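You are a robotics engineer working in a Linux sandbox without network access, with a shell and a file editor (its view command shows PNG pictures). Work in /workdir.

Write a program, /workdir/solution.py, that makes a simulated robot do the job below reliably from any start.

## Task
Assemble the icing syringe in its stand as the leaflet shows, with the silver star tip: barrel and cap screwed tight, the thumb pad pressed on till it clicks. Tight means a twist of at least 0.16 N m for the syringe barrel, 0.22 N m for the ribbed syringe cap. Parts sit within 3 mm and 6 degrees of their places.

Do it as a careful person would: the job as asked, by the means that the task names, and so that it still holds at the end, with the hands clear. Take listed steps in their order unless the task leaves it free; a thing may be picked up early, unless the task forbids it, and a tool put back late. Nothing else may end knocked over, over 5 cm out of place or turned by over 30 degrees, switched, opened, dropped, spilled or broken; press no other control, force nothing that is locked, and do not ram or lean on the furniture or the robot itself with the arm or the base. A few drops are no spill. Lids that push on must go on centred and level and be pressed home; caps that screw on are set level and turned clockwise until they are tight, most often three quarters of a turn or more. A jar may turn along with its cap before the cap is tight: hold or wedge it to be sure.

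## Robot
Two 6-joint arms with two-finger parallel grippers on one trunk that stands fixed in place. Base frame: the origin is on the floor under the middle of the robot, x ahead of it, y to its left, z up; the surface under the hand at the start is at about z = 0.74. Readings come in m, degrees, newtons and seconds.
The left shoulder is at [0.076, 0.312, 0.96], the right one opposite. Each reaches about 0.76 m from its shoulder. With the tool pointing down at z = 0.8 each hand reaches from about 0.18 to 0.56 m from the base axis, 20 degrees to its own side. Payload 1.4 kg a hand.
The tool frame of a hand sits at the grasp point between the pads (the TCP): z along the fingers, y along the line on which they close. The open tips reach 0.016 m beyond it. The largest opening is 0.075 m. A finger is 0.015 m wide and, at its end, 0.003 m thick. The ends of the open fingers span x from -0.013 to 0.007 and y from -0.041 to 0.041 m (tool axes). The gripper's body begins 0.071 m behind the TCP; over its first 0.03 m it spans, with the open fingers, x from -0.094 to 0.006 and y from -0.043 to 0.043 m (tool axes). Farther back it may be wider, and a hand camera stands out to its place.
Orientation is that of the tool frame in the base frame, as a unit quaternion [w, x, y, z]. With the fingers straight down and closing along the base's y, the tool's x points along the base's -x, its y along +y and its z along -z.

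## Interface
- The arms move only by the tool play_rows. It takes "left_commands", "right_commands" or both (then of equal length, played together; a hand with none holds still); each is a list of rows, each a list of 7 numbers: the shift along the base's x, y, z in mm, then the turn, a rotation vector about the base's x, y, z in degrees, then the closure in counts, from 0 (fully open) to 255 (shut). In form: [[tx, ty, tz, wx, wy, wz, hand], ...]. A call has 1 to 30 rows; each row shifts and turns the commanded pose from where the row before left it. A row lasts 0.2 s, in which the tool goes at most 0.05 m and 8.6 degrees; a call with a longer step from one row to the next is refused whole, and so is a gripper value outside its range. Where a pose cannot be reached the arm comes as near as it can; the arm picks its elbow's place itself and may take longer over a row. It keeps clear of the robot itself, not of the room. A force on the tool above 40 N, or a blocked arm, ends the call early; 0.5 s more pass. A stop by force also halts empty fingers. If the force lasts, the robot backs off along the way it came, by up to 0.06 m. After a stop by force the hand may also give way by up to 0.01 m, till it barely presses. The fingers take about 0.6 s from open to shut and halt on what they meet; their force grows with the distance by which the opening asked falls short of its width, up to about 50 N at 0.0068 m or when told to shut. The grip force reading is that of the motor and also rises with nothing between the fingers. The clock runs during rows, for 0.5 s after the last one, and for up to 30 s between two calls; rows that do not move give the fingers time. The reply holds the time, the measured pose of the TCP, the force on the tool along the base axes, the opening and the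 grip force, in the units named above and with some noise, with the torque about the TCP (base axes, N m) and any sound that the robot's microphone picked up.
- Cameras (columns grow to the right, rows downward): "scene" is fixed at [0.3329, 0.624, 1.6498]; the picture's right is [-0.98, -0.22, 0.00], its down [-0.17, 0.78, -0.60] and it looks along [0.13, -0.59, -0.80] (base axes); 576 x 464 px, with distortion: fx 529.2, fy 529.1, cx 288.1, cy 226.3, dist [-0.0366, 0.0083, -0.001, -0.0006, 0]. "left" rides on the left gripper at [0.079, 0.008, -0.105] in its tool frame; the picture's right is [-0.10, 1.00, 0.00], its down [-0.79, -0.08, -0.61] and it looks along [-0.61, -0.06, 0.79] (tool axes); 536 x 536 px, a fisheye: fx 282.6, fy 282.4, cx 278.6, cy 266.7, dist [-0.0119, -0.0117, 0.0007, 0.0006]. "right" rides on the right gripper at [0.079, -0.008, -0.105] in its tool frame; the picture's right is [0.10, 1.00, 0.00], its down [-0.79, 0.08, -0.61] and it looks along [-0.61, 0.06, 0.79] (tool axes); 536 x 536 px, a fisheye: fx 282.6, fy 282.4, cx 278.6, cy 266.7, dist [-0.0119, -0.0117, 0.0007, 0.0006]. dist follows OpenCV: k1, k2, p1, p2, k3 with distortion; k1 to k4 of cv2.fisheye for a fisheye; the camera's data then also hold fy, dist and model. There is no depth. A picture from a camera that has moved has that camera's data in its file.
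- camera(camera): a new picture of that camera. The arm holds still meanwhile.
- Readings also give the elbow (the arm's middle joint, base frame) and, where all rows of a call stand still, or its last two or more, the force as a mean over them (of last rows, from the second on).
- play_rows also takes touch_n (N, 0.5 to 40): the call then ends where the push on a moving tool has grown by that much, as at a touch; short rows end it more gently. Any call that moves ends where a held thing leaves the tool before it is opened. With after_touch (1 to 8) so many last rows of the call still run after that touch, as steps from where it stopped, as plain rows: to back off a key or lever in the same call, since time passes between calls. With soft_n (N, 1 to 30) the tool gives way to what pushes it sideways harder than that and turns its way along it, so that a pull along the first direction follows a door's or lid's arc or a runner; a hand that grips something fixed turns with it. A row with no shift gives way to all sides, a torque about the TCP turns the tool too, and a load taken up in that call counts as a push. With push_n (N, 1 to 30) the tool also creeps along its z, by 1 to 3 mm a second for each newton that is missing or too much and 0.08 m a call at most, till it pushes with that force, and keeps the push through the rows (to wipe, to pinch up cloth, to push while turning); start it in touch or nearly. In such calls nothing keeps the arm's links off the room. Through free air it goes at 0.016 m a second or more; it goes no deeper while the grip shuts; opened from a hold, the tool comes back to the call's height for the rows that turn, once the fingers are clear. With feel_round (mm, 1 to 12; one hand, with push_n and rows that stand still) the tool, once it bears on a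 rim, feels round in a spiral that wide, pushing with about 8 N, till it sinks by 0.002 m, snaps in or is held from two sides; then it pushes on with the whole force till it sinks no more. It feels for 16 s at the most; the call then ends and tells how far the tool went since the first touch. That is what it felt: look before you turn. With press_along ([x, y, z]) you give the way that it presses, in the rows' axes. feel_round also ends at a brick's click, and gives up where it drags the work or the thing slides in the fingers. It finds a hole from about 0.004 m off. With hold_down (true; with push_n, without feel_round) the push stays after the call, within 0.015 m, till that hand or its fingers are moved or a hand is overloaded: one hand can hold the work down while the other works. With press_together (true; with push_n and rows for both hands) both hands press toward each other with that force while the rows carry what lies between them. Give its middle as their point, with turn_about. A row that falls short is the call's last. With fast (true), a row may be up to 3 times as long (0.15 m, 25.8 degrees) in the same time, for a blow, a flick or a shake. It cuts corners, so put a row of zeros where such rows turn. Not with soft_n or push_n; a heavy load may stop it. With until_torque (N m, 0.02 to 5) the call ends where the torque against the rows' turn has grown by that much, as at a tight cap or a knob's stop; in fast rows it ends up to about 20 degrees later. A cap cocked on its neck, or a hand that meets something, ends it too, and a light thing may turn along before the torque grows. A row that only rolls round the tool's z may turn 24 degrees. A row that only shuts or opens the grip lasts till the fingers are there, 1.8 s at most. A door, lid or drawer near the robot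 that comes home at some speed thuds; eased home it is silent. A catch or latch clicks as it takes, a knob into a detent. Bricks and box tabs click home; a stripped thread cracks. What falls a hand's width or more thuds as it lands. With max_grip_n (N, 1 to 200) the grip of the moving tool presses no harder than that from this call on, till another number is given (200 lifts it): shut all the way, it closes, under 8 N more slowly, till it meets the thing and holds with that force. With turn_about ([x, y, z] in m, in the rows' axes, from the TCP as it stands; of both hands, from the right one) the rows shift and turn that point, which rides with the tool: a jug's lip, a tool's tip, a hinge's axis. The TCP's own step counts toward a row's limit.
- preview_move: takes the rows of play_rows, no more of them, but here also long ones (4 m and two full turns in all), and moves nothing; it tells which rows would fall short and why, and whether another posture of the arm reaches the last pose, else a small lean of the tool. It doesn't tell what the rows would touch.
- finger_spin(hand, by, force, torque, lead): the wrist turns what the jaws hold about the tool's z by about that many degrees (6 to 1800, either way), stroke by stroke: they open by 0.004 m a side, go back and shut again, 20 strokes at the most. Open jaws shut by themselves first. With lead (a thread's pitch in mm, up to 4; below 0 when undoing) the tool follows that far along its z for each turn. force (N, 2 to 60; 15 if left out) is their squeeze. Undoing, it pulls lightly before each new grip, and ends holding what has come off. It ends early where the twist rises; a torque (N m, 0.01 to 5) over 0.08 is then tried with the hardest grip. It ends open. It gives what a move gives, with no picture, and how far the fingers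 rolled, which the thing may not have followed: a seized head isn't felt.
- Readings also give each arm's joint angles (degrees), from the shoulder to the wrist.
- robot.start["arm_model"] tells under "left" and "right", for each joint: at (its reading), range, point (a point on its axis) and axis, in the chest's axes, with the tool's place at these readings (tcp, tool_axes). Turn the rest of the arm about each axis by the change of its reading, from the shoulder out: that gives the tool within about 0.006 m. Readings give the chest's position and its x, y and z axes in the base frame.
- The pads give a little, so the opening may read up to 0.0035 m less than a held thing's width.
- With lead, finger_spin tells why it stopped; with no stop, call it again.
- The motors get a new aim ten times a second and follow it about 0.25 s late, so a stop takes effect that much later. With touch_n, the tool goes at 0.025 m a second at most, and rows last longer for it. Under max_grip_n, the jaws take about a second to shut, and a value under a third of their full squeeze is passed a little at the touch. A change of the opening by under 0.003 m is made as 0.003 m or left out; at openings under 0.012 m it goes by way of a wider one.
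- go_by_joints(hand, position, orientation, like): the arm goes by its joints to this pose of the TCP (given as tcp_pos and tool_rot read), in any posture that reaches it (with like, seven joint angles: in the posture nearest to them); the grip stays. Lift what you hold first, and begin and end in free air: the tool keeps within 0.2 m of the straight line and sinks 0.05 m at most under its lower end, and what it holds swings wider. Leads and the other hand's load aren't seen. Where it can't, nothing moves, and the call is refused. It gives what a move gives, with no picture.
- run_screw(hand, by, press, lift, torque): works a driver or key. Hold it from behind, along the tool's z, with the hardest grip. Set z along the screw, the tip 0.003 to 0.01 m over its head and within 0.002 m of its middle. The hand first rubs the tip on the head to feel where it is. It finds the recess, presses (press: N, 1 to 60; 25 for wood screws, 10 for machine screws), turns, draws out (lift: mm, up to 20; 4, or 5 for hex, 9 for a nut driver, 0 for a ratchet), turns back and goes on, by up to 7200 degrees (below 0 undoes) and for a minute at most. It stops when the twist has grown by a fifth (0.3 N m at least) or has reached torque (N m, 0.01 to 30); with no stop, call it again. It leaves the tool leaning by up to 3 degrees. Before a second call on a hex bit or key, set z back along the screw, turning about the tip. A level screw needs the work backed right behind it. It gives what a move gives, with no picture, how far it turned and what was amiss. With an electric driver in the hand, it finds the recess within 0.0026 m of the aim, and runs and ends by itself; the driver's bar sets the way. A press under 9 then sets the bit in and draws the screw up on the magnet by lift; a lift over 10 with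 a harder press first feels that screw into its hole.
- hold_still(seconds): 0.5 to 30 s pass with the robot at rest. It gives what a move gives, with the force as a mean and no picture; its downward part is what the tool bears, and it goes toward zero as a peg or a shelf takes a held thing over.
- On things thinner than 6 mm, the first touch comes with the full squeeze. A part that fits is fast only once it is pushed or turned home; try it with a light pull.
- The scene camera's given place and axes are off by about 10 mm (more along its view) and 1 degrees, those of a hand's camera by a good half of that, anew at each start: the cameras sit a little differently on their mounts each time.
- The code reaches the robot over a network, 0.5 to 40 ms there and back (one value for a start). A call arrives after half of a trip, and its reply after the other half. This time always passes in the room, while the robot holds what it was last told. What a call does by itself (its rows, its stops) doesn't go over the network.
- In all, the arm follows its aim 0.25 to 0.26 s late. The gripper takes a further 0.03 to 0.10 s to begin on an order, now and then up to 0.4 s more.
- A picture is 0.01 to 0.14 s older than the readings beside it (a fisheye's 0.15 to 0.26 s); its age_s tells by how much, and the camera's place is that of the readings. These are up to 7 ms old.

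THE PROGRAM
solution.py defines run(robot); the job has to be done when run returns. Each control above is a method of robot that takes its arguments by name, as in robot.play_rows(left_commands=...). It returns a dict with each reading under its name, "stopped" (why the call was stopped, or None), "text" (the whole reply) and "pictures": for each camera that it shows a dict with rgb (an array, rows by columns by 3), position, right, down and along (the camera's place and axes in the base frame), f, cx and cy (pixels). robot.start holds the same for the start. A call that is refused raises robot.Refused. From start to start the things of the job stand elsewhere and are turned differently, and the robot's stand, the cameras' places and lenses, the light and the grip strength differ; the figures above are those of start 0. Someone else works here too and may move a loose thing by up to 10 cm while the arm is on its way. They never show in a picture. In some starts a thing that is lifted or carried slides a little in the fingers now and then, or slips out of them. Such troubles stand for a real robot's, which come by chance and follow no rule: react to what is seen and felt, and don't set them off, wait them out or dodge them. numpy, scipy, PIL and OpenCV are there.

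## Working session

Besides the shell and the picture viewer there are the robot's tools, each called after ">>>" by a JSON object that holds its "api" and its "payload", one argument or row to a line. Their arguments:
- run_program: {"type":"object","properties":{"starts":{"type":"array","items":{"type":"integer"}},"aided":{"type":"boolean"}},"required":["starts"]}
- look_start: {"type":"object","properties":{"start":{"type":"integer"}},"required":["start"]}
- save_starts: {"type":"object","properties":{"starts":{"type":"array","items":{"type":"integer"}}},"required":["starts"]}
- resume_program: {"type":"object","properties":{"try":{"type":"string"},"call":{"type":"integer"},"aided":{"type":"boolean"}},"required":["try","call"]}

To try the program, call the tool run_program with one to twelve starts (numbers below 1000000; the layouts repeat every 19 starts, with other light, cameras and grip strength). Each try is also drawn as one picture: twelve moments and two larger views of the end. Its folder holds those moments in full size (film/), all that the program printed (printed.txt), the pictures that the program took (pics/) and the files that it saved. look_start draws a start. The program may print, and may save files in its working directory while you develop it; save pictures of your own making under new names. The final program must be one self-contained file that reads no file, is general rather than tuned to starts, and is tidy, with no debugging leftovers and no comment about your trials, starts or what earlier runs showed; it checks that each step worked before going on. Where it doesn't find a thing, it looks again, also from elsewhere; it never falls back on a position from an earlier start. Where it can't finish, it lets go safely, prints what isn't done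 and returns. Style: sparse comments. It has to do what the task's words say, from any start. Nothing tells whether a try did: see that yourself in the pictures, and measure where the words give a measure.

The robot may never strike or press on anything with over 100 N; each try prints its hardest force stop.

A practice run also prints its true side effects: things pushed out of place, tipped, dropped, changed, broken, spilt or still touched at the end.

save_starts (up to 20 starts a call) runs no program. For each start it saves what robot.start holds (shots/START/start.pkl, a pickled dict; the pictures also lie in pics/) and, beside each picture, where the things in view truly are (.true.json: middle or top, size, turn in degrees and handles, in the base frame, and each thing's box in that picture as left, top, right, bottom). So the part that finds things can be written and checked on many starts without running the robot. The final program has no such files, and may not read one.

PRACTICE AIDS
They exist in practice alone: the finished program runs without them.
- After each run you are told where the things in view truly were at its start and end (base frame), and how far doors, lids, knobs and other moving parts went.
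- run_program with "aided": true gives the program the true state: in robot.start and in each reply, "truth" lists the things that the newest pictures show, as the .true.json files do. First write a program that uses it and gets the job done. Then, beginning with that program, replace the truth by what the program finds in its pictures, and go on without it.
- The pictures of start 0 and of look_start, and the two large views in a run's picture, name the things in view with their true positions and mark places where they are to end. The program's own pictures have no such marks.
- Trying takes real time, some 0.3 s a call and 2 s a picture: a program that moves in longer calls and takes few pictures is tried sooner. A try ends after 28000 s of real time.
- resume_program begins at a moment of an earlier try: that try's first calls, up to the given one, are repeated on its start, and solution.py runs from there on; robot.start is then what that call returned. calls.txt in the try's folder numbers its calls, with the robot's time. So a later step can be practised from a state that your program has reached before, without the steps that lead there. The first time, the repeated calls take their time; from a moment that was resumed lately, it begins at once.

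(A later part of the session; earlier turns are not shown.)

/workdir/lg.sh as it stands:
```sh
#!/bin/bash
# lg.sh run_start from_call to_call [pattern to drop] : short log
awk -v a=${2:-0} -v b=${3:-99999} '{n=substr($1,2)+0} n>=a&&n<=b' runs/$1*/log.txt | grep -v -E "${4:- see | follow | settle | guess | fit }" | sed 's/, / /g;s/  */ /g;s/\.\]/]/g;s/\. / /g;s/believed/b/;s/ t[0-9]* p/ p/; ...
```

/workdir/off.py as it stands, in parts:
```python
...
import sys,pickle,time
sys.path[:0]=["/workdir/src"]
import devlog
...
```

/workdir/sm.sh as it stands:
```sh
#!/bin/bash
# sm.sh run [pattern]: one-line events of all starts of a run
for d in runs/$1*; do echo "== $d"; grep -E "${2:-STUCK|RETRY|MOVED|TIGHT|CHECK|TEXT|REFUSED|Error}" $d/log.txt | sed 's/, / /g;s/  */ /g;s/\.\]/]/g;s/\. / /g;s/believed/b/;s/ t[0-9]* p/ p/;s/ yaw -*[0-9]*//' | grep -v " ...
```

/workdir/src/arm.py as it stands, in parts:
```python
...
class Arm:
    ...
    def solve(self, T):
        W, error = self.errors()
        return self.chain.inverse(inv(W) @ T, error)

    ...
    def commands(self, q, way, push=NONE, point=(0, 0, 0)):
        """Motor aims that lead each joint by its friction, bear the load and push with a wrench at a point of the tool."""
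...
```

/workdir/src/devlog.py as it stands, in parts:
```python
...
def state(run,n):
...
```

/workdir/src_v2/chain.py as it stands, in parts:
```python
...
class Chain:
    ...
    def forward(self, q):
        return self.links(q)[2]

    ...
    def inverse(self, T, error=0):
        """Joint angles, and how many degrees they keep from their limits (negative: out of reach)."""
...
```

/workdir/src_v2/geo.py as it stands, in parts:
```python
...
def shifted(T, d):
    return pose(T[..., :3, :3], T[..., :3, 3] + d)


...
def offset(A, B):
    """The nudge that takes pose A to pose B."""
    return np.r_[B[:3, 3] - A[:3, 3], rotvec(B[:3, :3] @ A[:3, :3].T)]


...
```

```bash
cd /workdir; ./sm.sh 040; for s in 3 14; do W=130 N=12 ./lg.sh 040_start$s 29 33 "XXX"; done; W=130 N=12 ./lg.sh 040_start9 41 45 "  fit"
```

```text
== runs/040_start14
c31 p14 TEXT play_rows stopped in row 9 (left hand): the arm was blocked; the commanded pose is now the measured one sto
c32 p14 STUCK the left arm cannot go straight on
c32 t87 p14  STUCK the left arm cannot go straight on
== runs/040_start3
c31 p14 TEXT play_rows stopped in row 10 (right hand): the arm was blocked; the commanded pose is now the measured one s
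c32 p14 STUCK the right arm cannot go straight on
c32 t83 p14  STUCK the right arm cannot go straight on
== runs/040_start8
c75 p26 CHECK nose ((0.69) 207) [0.2 0.1 -0.6 | -0.2 -0.1 0.1] nose true [ 0 0 71] tilt 0 b [0.0 0.2 69.8]
c103 p34 CHECK tip ((0.87) 102) [0.0 0.1 0.0 | 0.8 0.7 0.0] tip true [ 0 0 68] tilt 0 b [0.3 -0.3 68.3]
c230 p53 TIGHT barrel 3.094 0.6 0.08
c234 p54 CHECK barrel ((0.61) 333) [0.1 0.1 0.3 | -0.0 -0.1 -0.0] barrel true [ 0 0 132] tilt 0 b [-0.2 -0.0 132.3]
c286 p62 CHECK roll ((0.81) 152) [-0.6 -0.9 0.3 | -0.1 -0.2 -0.0] roll true [ -1 -1 126] tilt 0 b [-0.9 -0.9 126.2]
c288 t492 p62        follow l 31 miss [-0.05, -0.0, -0.19, 0
== runs/040_start9
c44 p19 STUCK the nose is not where it was
c44 t99 p19  STUCK the nose is not where it was
c29 p13 fit 0 0.5797
c29 p14 see r tab0.63/62 boa0.74/121 blo0.75/182 lea0.66/44 sta0.59/622 nos0.70/151 tip0.49/7 bar0.50/147 plu0.59/194
c29 p14 watch stand 0.787 622
c29 p14 settle [-0.0 0.2 0.0 | 0.1 0.1 -0.0]
c29 p14 settled [0.0 -0.2 -0.0 | -0.1 -0.1 0.0]
c30 p14 gap 0.0619 0.0642 54.8
c31 p14 TEXT play_rows stopped in row 10 (right hand): the arm was blocked; the commanded pose is now the measured one stopped in 
c32 p14 follow r 4 miss [-0.03 1.48 1.41 2.38 -0.03 -0.12] way [0 -1 -1 1 0 0] F [-1.7 -0.8 -11.8] bend 57
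c32 p14 STUCK the right arm cannot go straight on
c29 p13 fit 0 0.5538
c29 p14 see l tab0.68/54 boa0.84/217 lea0.30/59 sta0.55/630 plu0.65/212 gri0.82/115 cap0.81/81 pad0.55/40
c29 p14 watch stand 0.7279 630
c29 p14 settle [0.3 -0.7 -0.6 | -0.2 0.1 -0.1]
c29 p14 settled [-0.3 0.7 0.6 | 0.2 -0.1 0.1]
c30 p14 gap 0.0636 0.0642 46.5
c31 p14 TEXT play_rows stopped in row 9 (left hand): the arm was blocked; the commanded pose is now the measured one stopped in ro
c32 p14 follow l 4 miss [0.06 1.4 1.72 2.21 0.12 -0.11] way [0 -1 -1 1 0 0] F [-2.0 1.0 -11.8] bend 68
c32 p14 STUCK the left arm cannot go straight on
c41 p18 see l tab0.64/78 boa0.60/173 lea0.81/61 sta0.64/663 plu0.65/154 gri0.71/15 cap0.44/21 pad0.90/82
c41 p18 watch stand 0.8536 663
c41 p18 left [-3.4 7.6 -0.3 | 0.1 -0.0 0.6]
c41 p18 pick nose left 1.029 beta 0 [0 0 0.0383]
c43 p18 follow l 14 miss [-0.19 0.38 -0.03 -0.11 0.35 0.19] way [1 1 1 -1 1 1] F [-0.5 0.7 -0.7] bend 106
c44 p19 see l tab0.98/35 boa0.62/331 blo0.88/100 lea0.41/52 sta0.68/207 nos0.01/245 tip0.71/144 bar0.71/217 rol0.49/53 plu0.79/80 
c44 p19 guess nose 0.0108 0.01281 251.4 [0.5 -0.2 0.3 | -0.0 0.9 0.1]
c44 p19 guess nose 0.0108 0.01941 251.5 [-0.1 0.1 -0.0 | 0.1 0.9 -0.0]
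c44 p19 guess nose 0.0108 0.01799 262.7 [-0.2 -0.2 -0.0 | -0.1 0.8 -0.1]
c44 p19 guess nose 0.0108 0.009947 247 [1.0 -0.9 0.1 | 0.1 1.0 0.2]
c44 p19 watch nose 0.0108 245.1
c44 p19 STUCK the nose is not where it was
```

```bash
cd /workdir
cat > /tmp/a.py <<'EOF'
import sys;sys.path[:0]=['/workdir/src']
from devlog import *
from job import *
for run in ('040_start3','040_start14','040_start8','040_start9'):
    j,arm,view,t=state(run,14);arm.held=j.stand;j.stand.put(j.stand.pose,NONE,arm)
    q=arm.solve(shifted(arm.pose,0.03*Z))[0];way=np.sign(q-arm.q)
    for w in (way,0):
        c=arm.commands(q,w);print(run,deg(c-q).round(1),offset(arm.chain.forward(q),arm.chain.forward(c)).round(3),'slack %.1f'%arm.chain.inverse(arm.chain.forward(c))[1],'bend %d'%(deg(c[2])+76))
EOF
python /tmp/a.py; sed -n '31,33p' runs/040_start3/calls.txt | cut -c1-200
```

```text
040_start3 [-0.5 -8.3 -4.3 -4.8  0.4  0.9] [ 0.039  0.019  0.125  0.155 -0.262  0.008] slack 18.1 bend 51
040_start3 [-0.  -5.3 -3.3 -6.5 -0.5  0. ] [ 0.038  0.022  0.091  0.134 -0.226 -0.006] slack 18.6 bend 53
040_start14 [-0.5 -7.9 -4.3 -4.8  1.1  0.9] [ 0.034 -0.026  0.12  -0.164 -0.249  0.016] slack 23.5 bend 62
040_start14 [-0.  -5.  -3.2 -6.5  0.2  0. ] [ 0.037 -0.024  0.088 -0.14  -0.217  0.002] slack 24.0 bend 63
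040_start8 [-0.5 -7.9 -4.  -2.3  1.2  0.8] [ 0.025 -0.02   0.106 -0.135 -0.209  0.015] slack 14.3 bend 44
040_start8 [-0.  -4.9 -2.9 -3.7  0.3 -0.1] [ 0.027 -0.018  0.073 -0.11  -0.169  0.002] slack 14.8 bend 45
040_start9 [ 0.5 -7.9 -4.3 -4.8 -1.  -0.9] [ 0.044 -0.02   0.113 -0.138 -0.263 -0.015] slack 23.2 bend 62
040_start9 [ 0.  -5.  -3.2 -6.4 -0.1 -0. ] [ 0.042 -0.022  0.082 -0.119 -0.227 -0.001] slack 23.8 bend 63
31 82.5 s play_rows
32 83.3 s go_by_joints
```

```bash
cd /workdir && ls && wc -l src/*.py
```

```text
__pycache__
board.pkl
bundle.pkl
dims.json
dv.py
ex.py
kin.py
lg.sh
models.py
mont.py
off.py
ov.py
ovm.py
pics
pl.py
runs
shots
sm.sh
solution.py
src
src_v1
src_v2
start0
sv.py
t1.py
t10.py
t11.py
t12.py
t13.py
t2.py
t3.py
t4.py
t5.py
t6.py
t7.py
t8.py
t9.py
t_board.py
t_bundle.py
t_dims.py
t_finger.py
t_show.py
truth.py
v
   183 src/arm.py
   145 src/belief.py
    71 src/chain.py
    89 src/devlog.py
   141 src/find.py
    95 src/geo.py
   188 src/grasp.py
    82 src/hand.py
   288 src/job.py
    26 src/lens.py
    50 src/parts.py
   101 src/route.py
   139 src/scene.py
   120 src/shape.py
    97 src/view.py
   155 src/work.py
  1970 total
```

```bash
cd /workdir && cat src/arm.py src/hand.py src/chain.py src/geo.py
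```

```text
from belief import *
from chain import *

NONE = np.zeros(6)
STAND_WEIGHT = 12.5


class Arm:
    """One arm. Poses are true ones in the room's frame; joint angles are those that the motors read."""
    STIFFNESS = np.array([80, 80, 80, 12, 10, 10])
    GRAIN = rad([0.08, 0.3, 0.22, 0.3, 0.3, 0.3])
    STICK = rad([0, 0.1, 0.05, 0.22, 0.2, 0.25])
    DRIFT = rad([0.15, 0.05, 0.05, 0.5, 0.5, 0.35])
    PIVOT = pose(p=[0.5, 0, 0.8])

    def __init__(self, robot, side, belief):
        self.robot, self.side, self.belief = robot, side, belief
        self.sign = 1 if side == 'left' else -1
        self.chain = Chain(robot.start['arm_model'][side], side)
        self.offsets = belief.claim(rad([0.5, 0.15, 0.15, 3, 1.5, 3]))
        self.drift = belief.claim(self.DRIFT)
        self.sag = belief.claim(NONE)
        self.footing = belief.claim(spread(np.array([10, 4, 3]), 0.5))
        self.mount, self.cast = MOUNTS[side], np.zeros(3, np.float32)
        self.closure, self.held, self.width = 0, None, 0.0
        self.limits = self.chain.range + rad([[0.5, 0.5, 20, 0.5, 0.5, 0.5], [-0.5] * 6])
        self.read(robot.start)
        self.aim, self.seen_at = self.chain.forward(self.q), self.q

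    def read(self, reply):
        self.reply = reply
        q = self.chain.angles(reply[self.side + '_joint angles'])
        J = self.chain.jacobian(q)[:3]
        miss = reply[self.side + '_tcp_pos'] - self.chain.forward(q)[:3, 3]
        self.q = q + J.T @ np.linalg.solve(J @ J.T + 0.01 * np.eye(3), miss)
        self.gap = reply[self.side + '_finger_gap']
        self.force = np.array(reply[self.side + '_force'])

    def errors(self):
        x = self.belief.x
        return nudged(self.PIVOT, x[self.footing]) @ inv(self.PIVOT), x[self.offsets] + x[self.drift] + x[self.sag]

    def links(self, q):
        W, error = self.errors()
        points, axes, T = self.chain.links(q + error)
        return apply(W, points), axes @ W[:3, :3].T, W @ T

    def solve(self, T):
        W, error = self.errors()
        return self.chain.inverse(inv(W) @ T, error)

    @property
    def pose(self):
        return self.links(self.q)[2]

    def jacobian(self):
        points, axes, _ = self.links(self.q)
        J = np.zeros((6, len(self.belief.x)))
        J[:, self.offsets] = J[:, self.drift] = J[:, self.sag] = np.c_[np.cross(points, axes), axes].T
        J[:, self.footing] = twists(np.eye(3), self.PIVOT[:3, 3])
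        return J

    def motion_at(self, point, q=None):
        """How a point that rides with the hand shifts, and the hand turns, with each joint."""
        points, axes, _ = self.links(self.q if q is None else q)
        return np.c_[np.cross(axes, point - points), axes].T

    def picture(self):
        view = View(self.robot.camera(camera=self.side)['pictures'][self.side])
        way = norm(self.q - self.seen_at)
        keep = np.full(6, np.exp(-way ** 2 - 0.2 * way))
        keep[0] *= 0.5 if abs(self.q - self.seen_at)[0] > rad(0.1) else 0.97
        self.belief.fade(self.drift, keep, self.DRIFT * np.sqrt(1.01 - keep ** 2))
        self.belief.fade(self.sag, 0, self.DRIFT * 3 * self.heavy)
        self.seen_at = self.q
        return view

    @property
    def heavy(self):
        return bool(self.held) and self.held.name == 'stand'

    def commands(self, q, way, push=NONE, point=(0, 0, 0)):
        """Motor aims that lead each joint by its friction, bear the load and push with a wrench at a point of the tool."""
        points, axes, T = self.links(q)
        torques = self.torques(points, axes, apply(T, np.array([point])), np.asarray(push))
        if self.heavy:
            torques += self.torques(points, axes, apply(T @ inv(self.pose), self.held.centre[None]), np.r_[STAND_WEIGHT * Z, 0, 0, 0])
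        width, middle = self.chain.friction(q, torques)
        return np.clip(q + middle + way * width + torques / self.STIFFNESS, *self.limits)

    @staticmethod
    def torques(points, axes, point, wrench):
        return np.sum(axes * (np.cross(point - points, wrench[..., None, :3]) + wrench[..., None, 3:]), -1)

    def go(self, command):
        """Give the motors one aim, in absolute terms. Close to the other hand only rows are accepted."""
        aim = self.chain.forward(command)
        quaternion = Rotation.from_matrix(aim[:3, :3]).as_quat()[[3, 0, 1, 2]]
        try:
            self.read(self.robot.go_by_joints(hand=self.side, position=aim[:3, 3].tolist(), orientation=quaternion.tolist()))
            self.aim = aim
        except self.robot.Refused:
            note('REFUSED')
            self.play(command[None], False)

    def relax(self):
        self.go(self.commands(self.q, 0))

    def play(self, commands, recover=True):
        """Play motor aims, one a row. Tells whether they all ran."""
        rows, aims = [], [self.aim]
        for T in self.chain.forward(commands):
            d = offset(aims[-1], T)
            n = int(max(norm(d[:3]) / 0.045, deg(norm(d[3:])) / 8)) + 1
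            rows += [[*map(float, d[:3] * 1000 / n), *map(float, deg(d[3:]) / n), self.closure]] * n
            aims += [nudged(aims[-1], d * (i + 1) / n) for i in range(n)]
        for i in range(0, len(rows), 30):
            self.read(self.robot.play_rows(**{self.side + '_commands': rows[i:i + 30]}))
            if self.reply['stopped'] or 'out of reach' in self.reply['text']:
                self.aim = self.chain.forward(self.q)
                if recover:
                    self.relax()
                return False
        self.aim = aims[-1]
        return True

    def follow(self, path, push=NONE, point=(0, 0, 0), rest=True):
        """Go through joint angles, pushing all the while, and then let the joints rest."""
        ways, anchor, way = [], self.q, np.zeros(6)
        for q, ahead in zip(path, [*path[1:], path[-1]]):
            moves = abs(ahead - anchor) > self.GRAIN / 2
            way, anchor = np.where(moves, np.sign(ahead - anchor), way), np.where(moves, q, anchor)
            ways.append(way)
        commands = self.commands(path, np.array(ways), push, point)
        done = self.play(np.array([*commands, commands[-1], *[commands[-1], self.commands(path[-1], 0)] * rest]))
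        note('      follow', self.side[0], len(path), 'miss', np.round(deg(self.q - path[-1]), 2).tolist(), 'way', way.astype(int).tolist(), 'F', self.force.tolist(), 'bend', int(deg(self.q[2]) + 76))
        return done

    def line(self, goal, step=0.008, start=None):
        """Joint angles along a straight line to a pose, and their least slack."""
        start = self.pose if start is None else start
        d = offset(start, goal)
        n = int(max(norm(d[:3]) / step, norm(d[3:]) / step * 0.15)) + 1
        path, slack = self.solve(np.array([nudged(start, d * (i + 1) / n) for i in range(n)]))
        return path, slack.min()

    def sweep(self, goal, start=None):
        """Joint angles along an eased straight line of the joints."""
        start = self.q if start is None else start
        n = int(np.max(deg(abs(goal - start)) / [3, 3, 3, 5, 5, 7])) + 2
        t = np.arange(1, n + 1) / n
        return start + np.outer(0.6 * t + 0.4 * (0.5 - 0.5 * np.cos(np.pi * t)), goal - start)

    def settle(self, goal, point, allow, slant=False, tries=6):
        """Bring a point of the hand within the allowed error, moving only such joints as help.
        With slant, what counts is where the point would land if the shoulder alone lowered it."""
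        choices = (np.arange(1, 64)[:, None] >> np.arange(6)) & 1
        for _ in range(tries + 1):
            here = apply(self.pose @ inv(goal), point)
            J, W = self.motion_at(here), np.eye(6)
            if slant:
                W[:2, 2] = -J[:2, 1] / J[2, 1]
            miss = W @ np.r_[point - here, offset(self.pose, goal)[3:]] / allow
            note('      settle', miss * allow)
            if abs(miss).max() < 1 or _ == tries:
                return abs(miss).max() < 1
            J = W @ J / allow[:, None] * choices[:, None]
            Jt = np.swapaxes(J, 1, 2)
            steps = np.linalg.solve(Jt @ J + np.eye(6) / rad(3) ** 2, (Jt @ miss)[..., None])[..., 0]
            steps = np.sign(steps) * np.maximum(abs(steps), self.GRAIN) * choices
            cost = np.sum(((J @ steps[..., None])[..., 0] - miss) ** 2, 1) + np.sum((J * self.GRAIN * 0.6) ** 2, (1, 2))
            step = steps[np.argmin(cost)]
            self.go(self.commands(self.q + step + np.sign(step) * self.STICK, np.sign(step)))
            self.relax()

    def counts(self, gap):
        return int(np.clip(round((OPEN - gap) / OPEN * 255), 0, 255))

    def set_gap(self, gap, newtons=200):
        self.closure = self.counts(gap)
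        self.read(self.robot.play_rows(**{self.side + '_commands': [[0] * 6 + [self.closure]]}, max_grip_n=newtons))
        if self.reply['stopped']:
            self.relax()
from view import *

OPEN = 0.075
MOUNTS = {'left': pose(rot(rad([-28.45, -31.3, 91.75])), [0.079, 0.0078, -0.1047]),
          'right': pose(rot(rad([-30.6, -27.7, 81.1])), [0.079, -0.0078, -0.1042])}
FINGER = np.array([[-43.5, 0, -40.4], [-17.8, 0, -0.7], [-4.2, 0, 15.1], [6.5, 0, 14.75], [6.9, 2.45, 14.5],
                   [7.1, 7.15, -12.5], [7.3, 22.8, -50.7]]) / 1000


def both_fingers(P, gap):
    P = P + [0, gap / 2, 0]
    return np.r_[P, P * [1, -1, 1]]


def hand_corners(gap):
    finger = np.array([[7, 0, 16], [7, 3, 16], [-6, 0, 16], [-6, 3, 16], [-18, 0, 0], [-18, 5, 0], [7, 24, -50],
                       [-55, 0, -33], [-55, 15, -33], [-94, 0, -48], [-94, 24, -50]]) / 1000
    a = np.arange(12) * np.pi / 6
    rings = [np.c_[r * np.cos(a) + x, r * np.sin(a), z + 0 * a] for x, r, z in
             ((-44, 51, -61), (-44, 35, -120), (-44, 35, -175), (82, 18, -108), (82, 18, -136))]
    return np.r_[both_fingers(finger, gap), np.concatenate(rings) / 1000]


def hand_distance(P, gap, camera=True):
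    """Roughly how far points in the tool's frame are from the hand."""
    x, y, z = np.moveaxis(np.float32(P) * 1000, -1, 0)
    y, r = abs(y) - gap * 500, np.hypot(x + 44, y)
    outer = np.minimum(y - 5.2 + 0.17 * z, 0.92 * (y - 2 + 0.42 * z))
    back = np.minimum(0.7 * (z - x - 20), 0.36 * (2.6 * z - x + 28))
    finger = np.maximum.reduce([-y, outer, y - 25, x - 7, back, -94 - x, z - 16, -70 - z])
    body = np.minimum(np.maximum.reduce([r - 51, z + 61, -101 - z]), np.maximum.reduce([r - 35, z + 70, -200 - z]))
    d = np.minimum(finger, body)
    if camera:
        d = np.minimum(d, norm(np.float32(P) * 1000 - np.float32([82, 0, -122]), axis=-1) - 20)
    return d / 1000


def hand_hides(P, eye, gap):
    """Which points the hand hides from another camera; all in the tool's frame."""
    d, t = unit(eye - P), np.full(len(P), 0.002)
    hidden = np.zeros(len(P), bool)
    for _ in range(14):
        step = hand_distance(P + t[:, None] * d, gap)
        hidden |= step < 0.0008
        t = np.minimum(t + np.maximum(step, 0.003), norm(eye - P, axis=1))
    return hidden


def hand_mask(view, mount, gap):
    """Where the picture shows the hand that carries its camera."""
    end = [[-45, 0, -40], [-18, 0, -0.7], [-4, 0, 15], [7, 0, 15], [7, 2.5, 15], [7, 7.2, -12.5], [7, 0, -12.5]]
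    root = [[7, 7.2, -12.5], [7, 0, -12.5], [-45, 0, -40], [7.5, 24, -50], [8, 25, -72], [8, 0, -72], [-60, 0, -72],
            [-60, 25, -72]]
    mask, t = np.zeros(view.free.shape, np.uint8), np.linspace(0, 1, 5)[:, None, None, None]
    for piece in (end, root):
        for P in np.split(both_fingers(np.array(piece) / 1000, gap), 2):
            P = (P * t + P[:, None] * (1 - t)).reshape(-1, 3)
            cv2.fillConvexPoly(mask, cv2.convexHull(np.int32(view.lens.project(apply(inv(mount), P)))), 1)
    uv = view.lens.project(apply(inv(mount), [[0.008, y, -0.062] for y in np.linspace(-0.062, 0.062, 15)]))
    cv2.fillPoly(mask, [np.int32(np.r_[uv, [[uv[-1, 0], 600], [uv[0, 0], 600]]])], 1)
    return cv2.dilate(mask, np.ones((5, 5), np.uint8))


def fit_mount(views, side):
    """The camera's true place on the hand, from the outline of the open fingers."""
    sides = np.array([[0, -1, 0], [0, -1, 0], [0, -1, 1], [0, 0, 1], [0, 1, 0], [0, 1, 0]], float)
    P, tangent, out = [], [], []
    for a, b, facing in zip(FINGER, FINGER[1:], sides):
        n = max(2, int(norm(b - a) / 0.0015))
        P += list(a + np.outer((np.arange(n) + 0.5) / n, b - a))
        tangent, out = tangent + [unit(b - a)] * n, out + [facing] * n
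    outline = [both_fingers(np.array(P), OPEN), both_fingers(np.array(tangent), 0), both_fingers(np.array(out), 0),
               np.zeros(2 * len(P), int)]
    x, sigma = np.zeros(6), spread(5, 0.4)
    for reach in (25, 25, 20, 12, 8, 6, 4, 3, 2, 2, 2):
        C, H, g = nudged(MOUNTS[side], x), np.diag(sigma ** -2), -x / sigma ** 2
        for view in views:
            P, gain, shift, weight = view.edges(C, outline, reach, ramp(view.image.max(2), 85, 55))
            h, b = normal_equations(-np.c_[gain, np.cross(P - C[:3, 3], gain)], shift, weight, reach)
            H, g = H + h, g + b
        x += np.linalg.solve(H, g)
    return nudged(MOUNTS[side], x)
from geo import *


class Chain:
    """Closed-form kinematics of one arm, in angles that mean the same for both arms."""
    USED = [0, 1, 3, 4, 5, 6]
    ZERO = rad([0, 0, 90, 90, 90, 0])
    SHOULDER = np.array([0.02, 0.96])
    UPPER, FORE, WRIST = 0.264, np.array([0.245, 0.06]), 0.074
    TCP = np.array([0.044, 0.0, 0.1663])
    WEIGHTS = np.array([9.8, 10.8, 4.4, 7.4]) * (np.arange(6)[:, None] < [2, 3, 4, 6])

    def __init__(self, model, side):
        self.base = np.array([*model['point'][0][:2], 0.0])
        self.sign = np.array([-1, 1, 1, 1, 1, 1] if side == 'left' else [1, 1, 1, 1, -1, -1])
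        self.range = np.sort((rad(model['range'])[self.USED].T - self.ZERO) * self.sign, axis=0)

    def angles(self, reading):
        return (rad(reading)[self.USED] - self.ZERO) * self.sign

    def links(self, q):
        """Points on and directions of the six joint axes, and the tool's pose."""
        q = np.moveaxis(np.asarray(q, float), -1, 0)
        R1 = spin(Z, q[0])
        R2, R3, R4 = (R1 @ spin(Y, a) for a in np.cumsum(q[1:4], axis=0))
        R5 = R4 @ spin(X, q[4])
        R = R5 @ spin(Z, q[5]) @ DOWN
        shoulder = self.base + R1 @ [self.SHOULDER[0], 0, self.SHOULDER[1]]
        elbow = shoulder + R2 @ [0, 0, self.UPPER]
        pitch = elbow + R3 @ [self.FORE[0], 0, self.FORE[1]]
        wrist = pitch - R4 @ [0, 0, self.WRIST]
        points = np.stack([self.base + 0 * wrist, shoulder, elbow, pitch, wrist, wrist], -2)
        axes = np.stack([R1 @ Z, R1 @ Y, R1 @ Y, R1 @ Y, R4 @ X, R5 @ Z], -2)
        return points, axes, pose(R, wrist + R @ self.TCP)

    def forward(self, q):
        return self.links(q)[2]

    def jacobian(self, q):
        points, axes, T = self.links(q)
        return np.vstack([np.cross(axes, T[:3, 3] - points).T, axes.T])

    def friction(self, q, borne):
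        """Half width and middle of the band of commands within which each joint stays where it is."""
        points, axes, T = self.links(q)
        centres = np.concatenate([(points[..., 1:4, :] + points[..., 2:5, :]) / 2, points[..., 4:5, :] + 0.07 * T[..., None, :3, 2]], -2)
        levers = np.cross(centres[..., None, :, :] - points[..., None, :], -Z)
        load = np.sum(np.sum(levers * axes[..., None, :], -1) * self.WEIGHTS, -1)
        return (rad([0.48, 0.43, 1.05, 0.8, 0.88, 0.88] + abs(load - borne) * [0, 0.15, 0, 0.43, 0.5, 0]),
                rad([0, -0.08, -0.17, 0, 0, 0] - load * [0, 0.025, 0, 0.12, 0.9, 0]))

    def inverse(self, T, error=0):
        """Joint angles, and how many degrees they keep from their limits (negative: out of reach)."""
        R = T[..., :3, :3]
        wrist = T[..., :3, 3] - R @ self.TCP - self.base
        heading = np.arctan2(wrist[..., 1], wrist[..., 0])
        M = spin(Z, -heading) @ R @ DOWN
        pitch = np.arctan2(M[..., 0, 2], M[..., 2, 2])
        yaw = -np.arcsin(np.clip(M[..., 1, 2], -1, 1))
        roll = np.arctan2(M[..., 1, 0], M[..., 1, 1])
        r = norm(wrist[..., :2], axis=-1) + self.WRIST * np.sin(pitch) - self.SHOULDER[0]
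        h = wrist[..., 2] + self.WRIST * np.cos(pitch) - self.SHOULDER[1]
        fore = norm(self.FORE)
        cos = (r * r + h * h - self.UPPER ** 2 - fore ** 2) / (2 * self.UPPER * fore)
        bend = np.arccos(np.clip(cos, -1, 1))
        shoulder = np.arctan2(r, h) - np.arctan2(fore * np.sin(bend), self.UPPER + fore * np.cos(bend))
        elbow = bend - np.arctan2(*self.FORE)
        q = np.stack([heading, shoulder, elbow, pitch - shoulder - elbow, yaw, roll], -1) - error
        slack = deg(np.minimum(q - self.range[0], self.range[1] - q).min(-1))
        stretch = np.where(cos < 1, (deg(bend) - 16) / 2, -8 - 100 * (cos - 1))
        return q, np.minimum(slack, np.minimum(stretch, 200 * (norm(wrist[..., :2], axis=-1) - 0.07)))
from collections import namedtuple
from contextlib import suppress

import cv2
import numpy as np
from scipy import ndimage
from scipy.linalg import block_diag
from scipy.spatial.transform import Rotation

X, Y, Z = np.eye(3)
DOWN = np.diag([-1.0, 1.0, -1.0])
rad, deg, norm = np.radians, np.degrees, np.linalg.norm


def unit(v):
    v = np.asarray(v, float)
    return v / np.maximum(norm(v, axis=-1, keepdims=True), 1e-12)


def rot(v):
    return Rotation.from_rotvec(v).as_matrix()


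def rotvec(R):
    return Rotation.from_matrix(R).as_rotvec()


def spin(axis, angle):
    K, a = np.cross(np.eye(3), axis), np.asarray(angle)[..., None, None]
    return np.eye(3) + np.sin(a) * K + (1 - np.cos(a)) * (K @ K)


def angle(a, b):
    return deg(np.arccos(np.clip(np.sum(unit(a) * unit(b), -1), -1, 1)))


def align(a, b):
    """The least rotation that takes direction a to direction b."""
    c = np.cross(a, b)
    if norm(c) < 1e-9:
        c = np.cross(a, X if abs(a[0]) < 0.9 else Y)
    return rot(unit(c) * rad(angle(a, b)))


def pose(R=np.eye(3), p=(0, 0, 0)):
    R, p = np.asarray(R, float), np.asarray(p, float)
    T = np.zeros(np.broadcast_shapes(R.shape[:-2], p.shape[:-1]) + (4, 4))
    T[..., :3, :3], T[..., :3, 3], T[..., 3, 3] = R, p, 1
    return T


def inv(T):
    R = np.swapaxes(T[..., :3, :3], -1, -2)
    return pose(R, -(R @ T[..., :3, 3:])[..., 0])


def apply(T, P):
    return np.asarray(P) @ np.swapaxes(T[..., :3, :3], -1, -2) + (T[:3, 3] if T.ndim == 2 else T[..., None, :3, 3])


def shifted(T, d):
    return pose(T[..., :3, :3], T[..., :3, 3] + d)


def nudged(T, d):
    """T shifted by d[:3] and turned about its own origin by d[3:], both in the outer frame."""
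    return pose(rot(d[3:]) @ T[:3, :3], T[:3, 3] + d[:3])


def offset(A, B):
    """The nudge that takes pose A to pose B."""
    return np.r_[B[:3, 3] - A[:3, 3], rotvec(B[:3, :3] @ A[:3, :3].T)]


def leaning(heading, lean, roll=0.0):
    """Tool axes with the fingers leaning from straight down toward a heading (degrees)."""
    return spin(Z, rad(heading)) @ spin(Y, -rad(lean)) @ DOWN @ spin(Z, rad(roll))


def twists(R, p):
    """Shifts along the axes R and turns about them at p, as motions of the whole space."""
    return np.block([[R, np.cross(p, R.T).T], [np.zeros((3, 3)), R]])


def ramp(x, a, b):
    return np.float32(np.clip((x - a) / (b - a), 0, 1))


def spread(mm, degrees):
    """Standard deviations of a pose."""
    return np.r_[np.ones(3) * mm / 1000, np.ones(3) * rad(degrees)]


def grid(*axes):
    return np.stack(np.meshgrid(*axes, indexing='ij'), -1).reshape(-1, len(axes))
```

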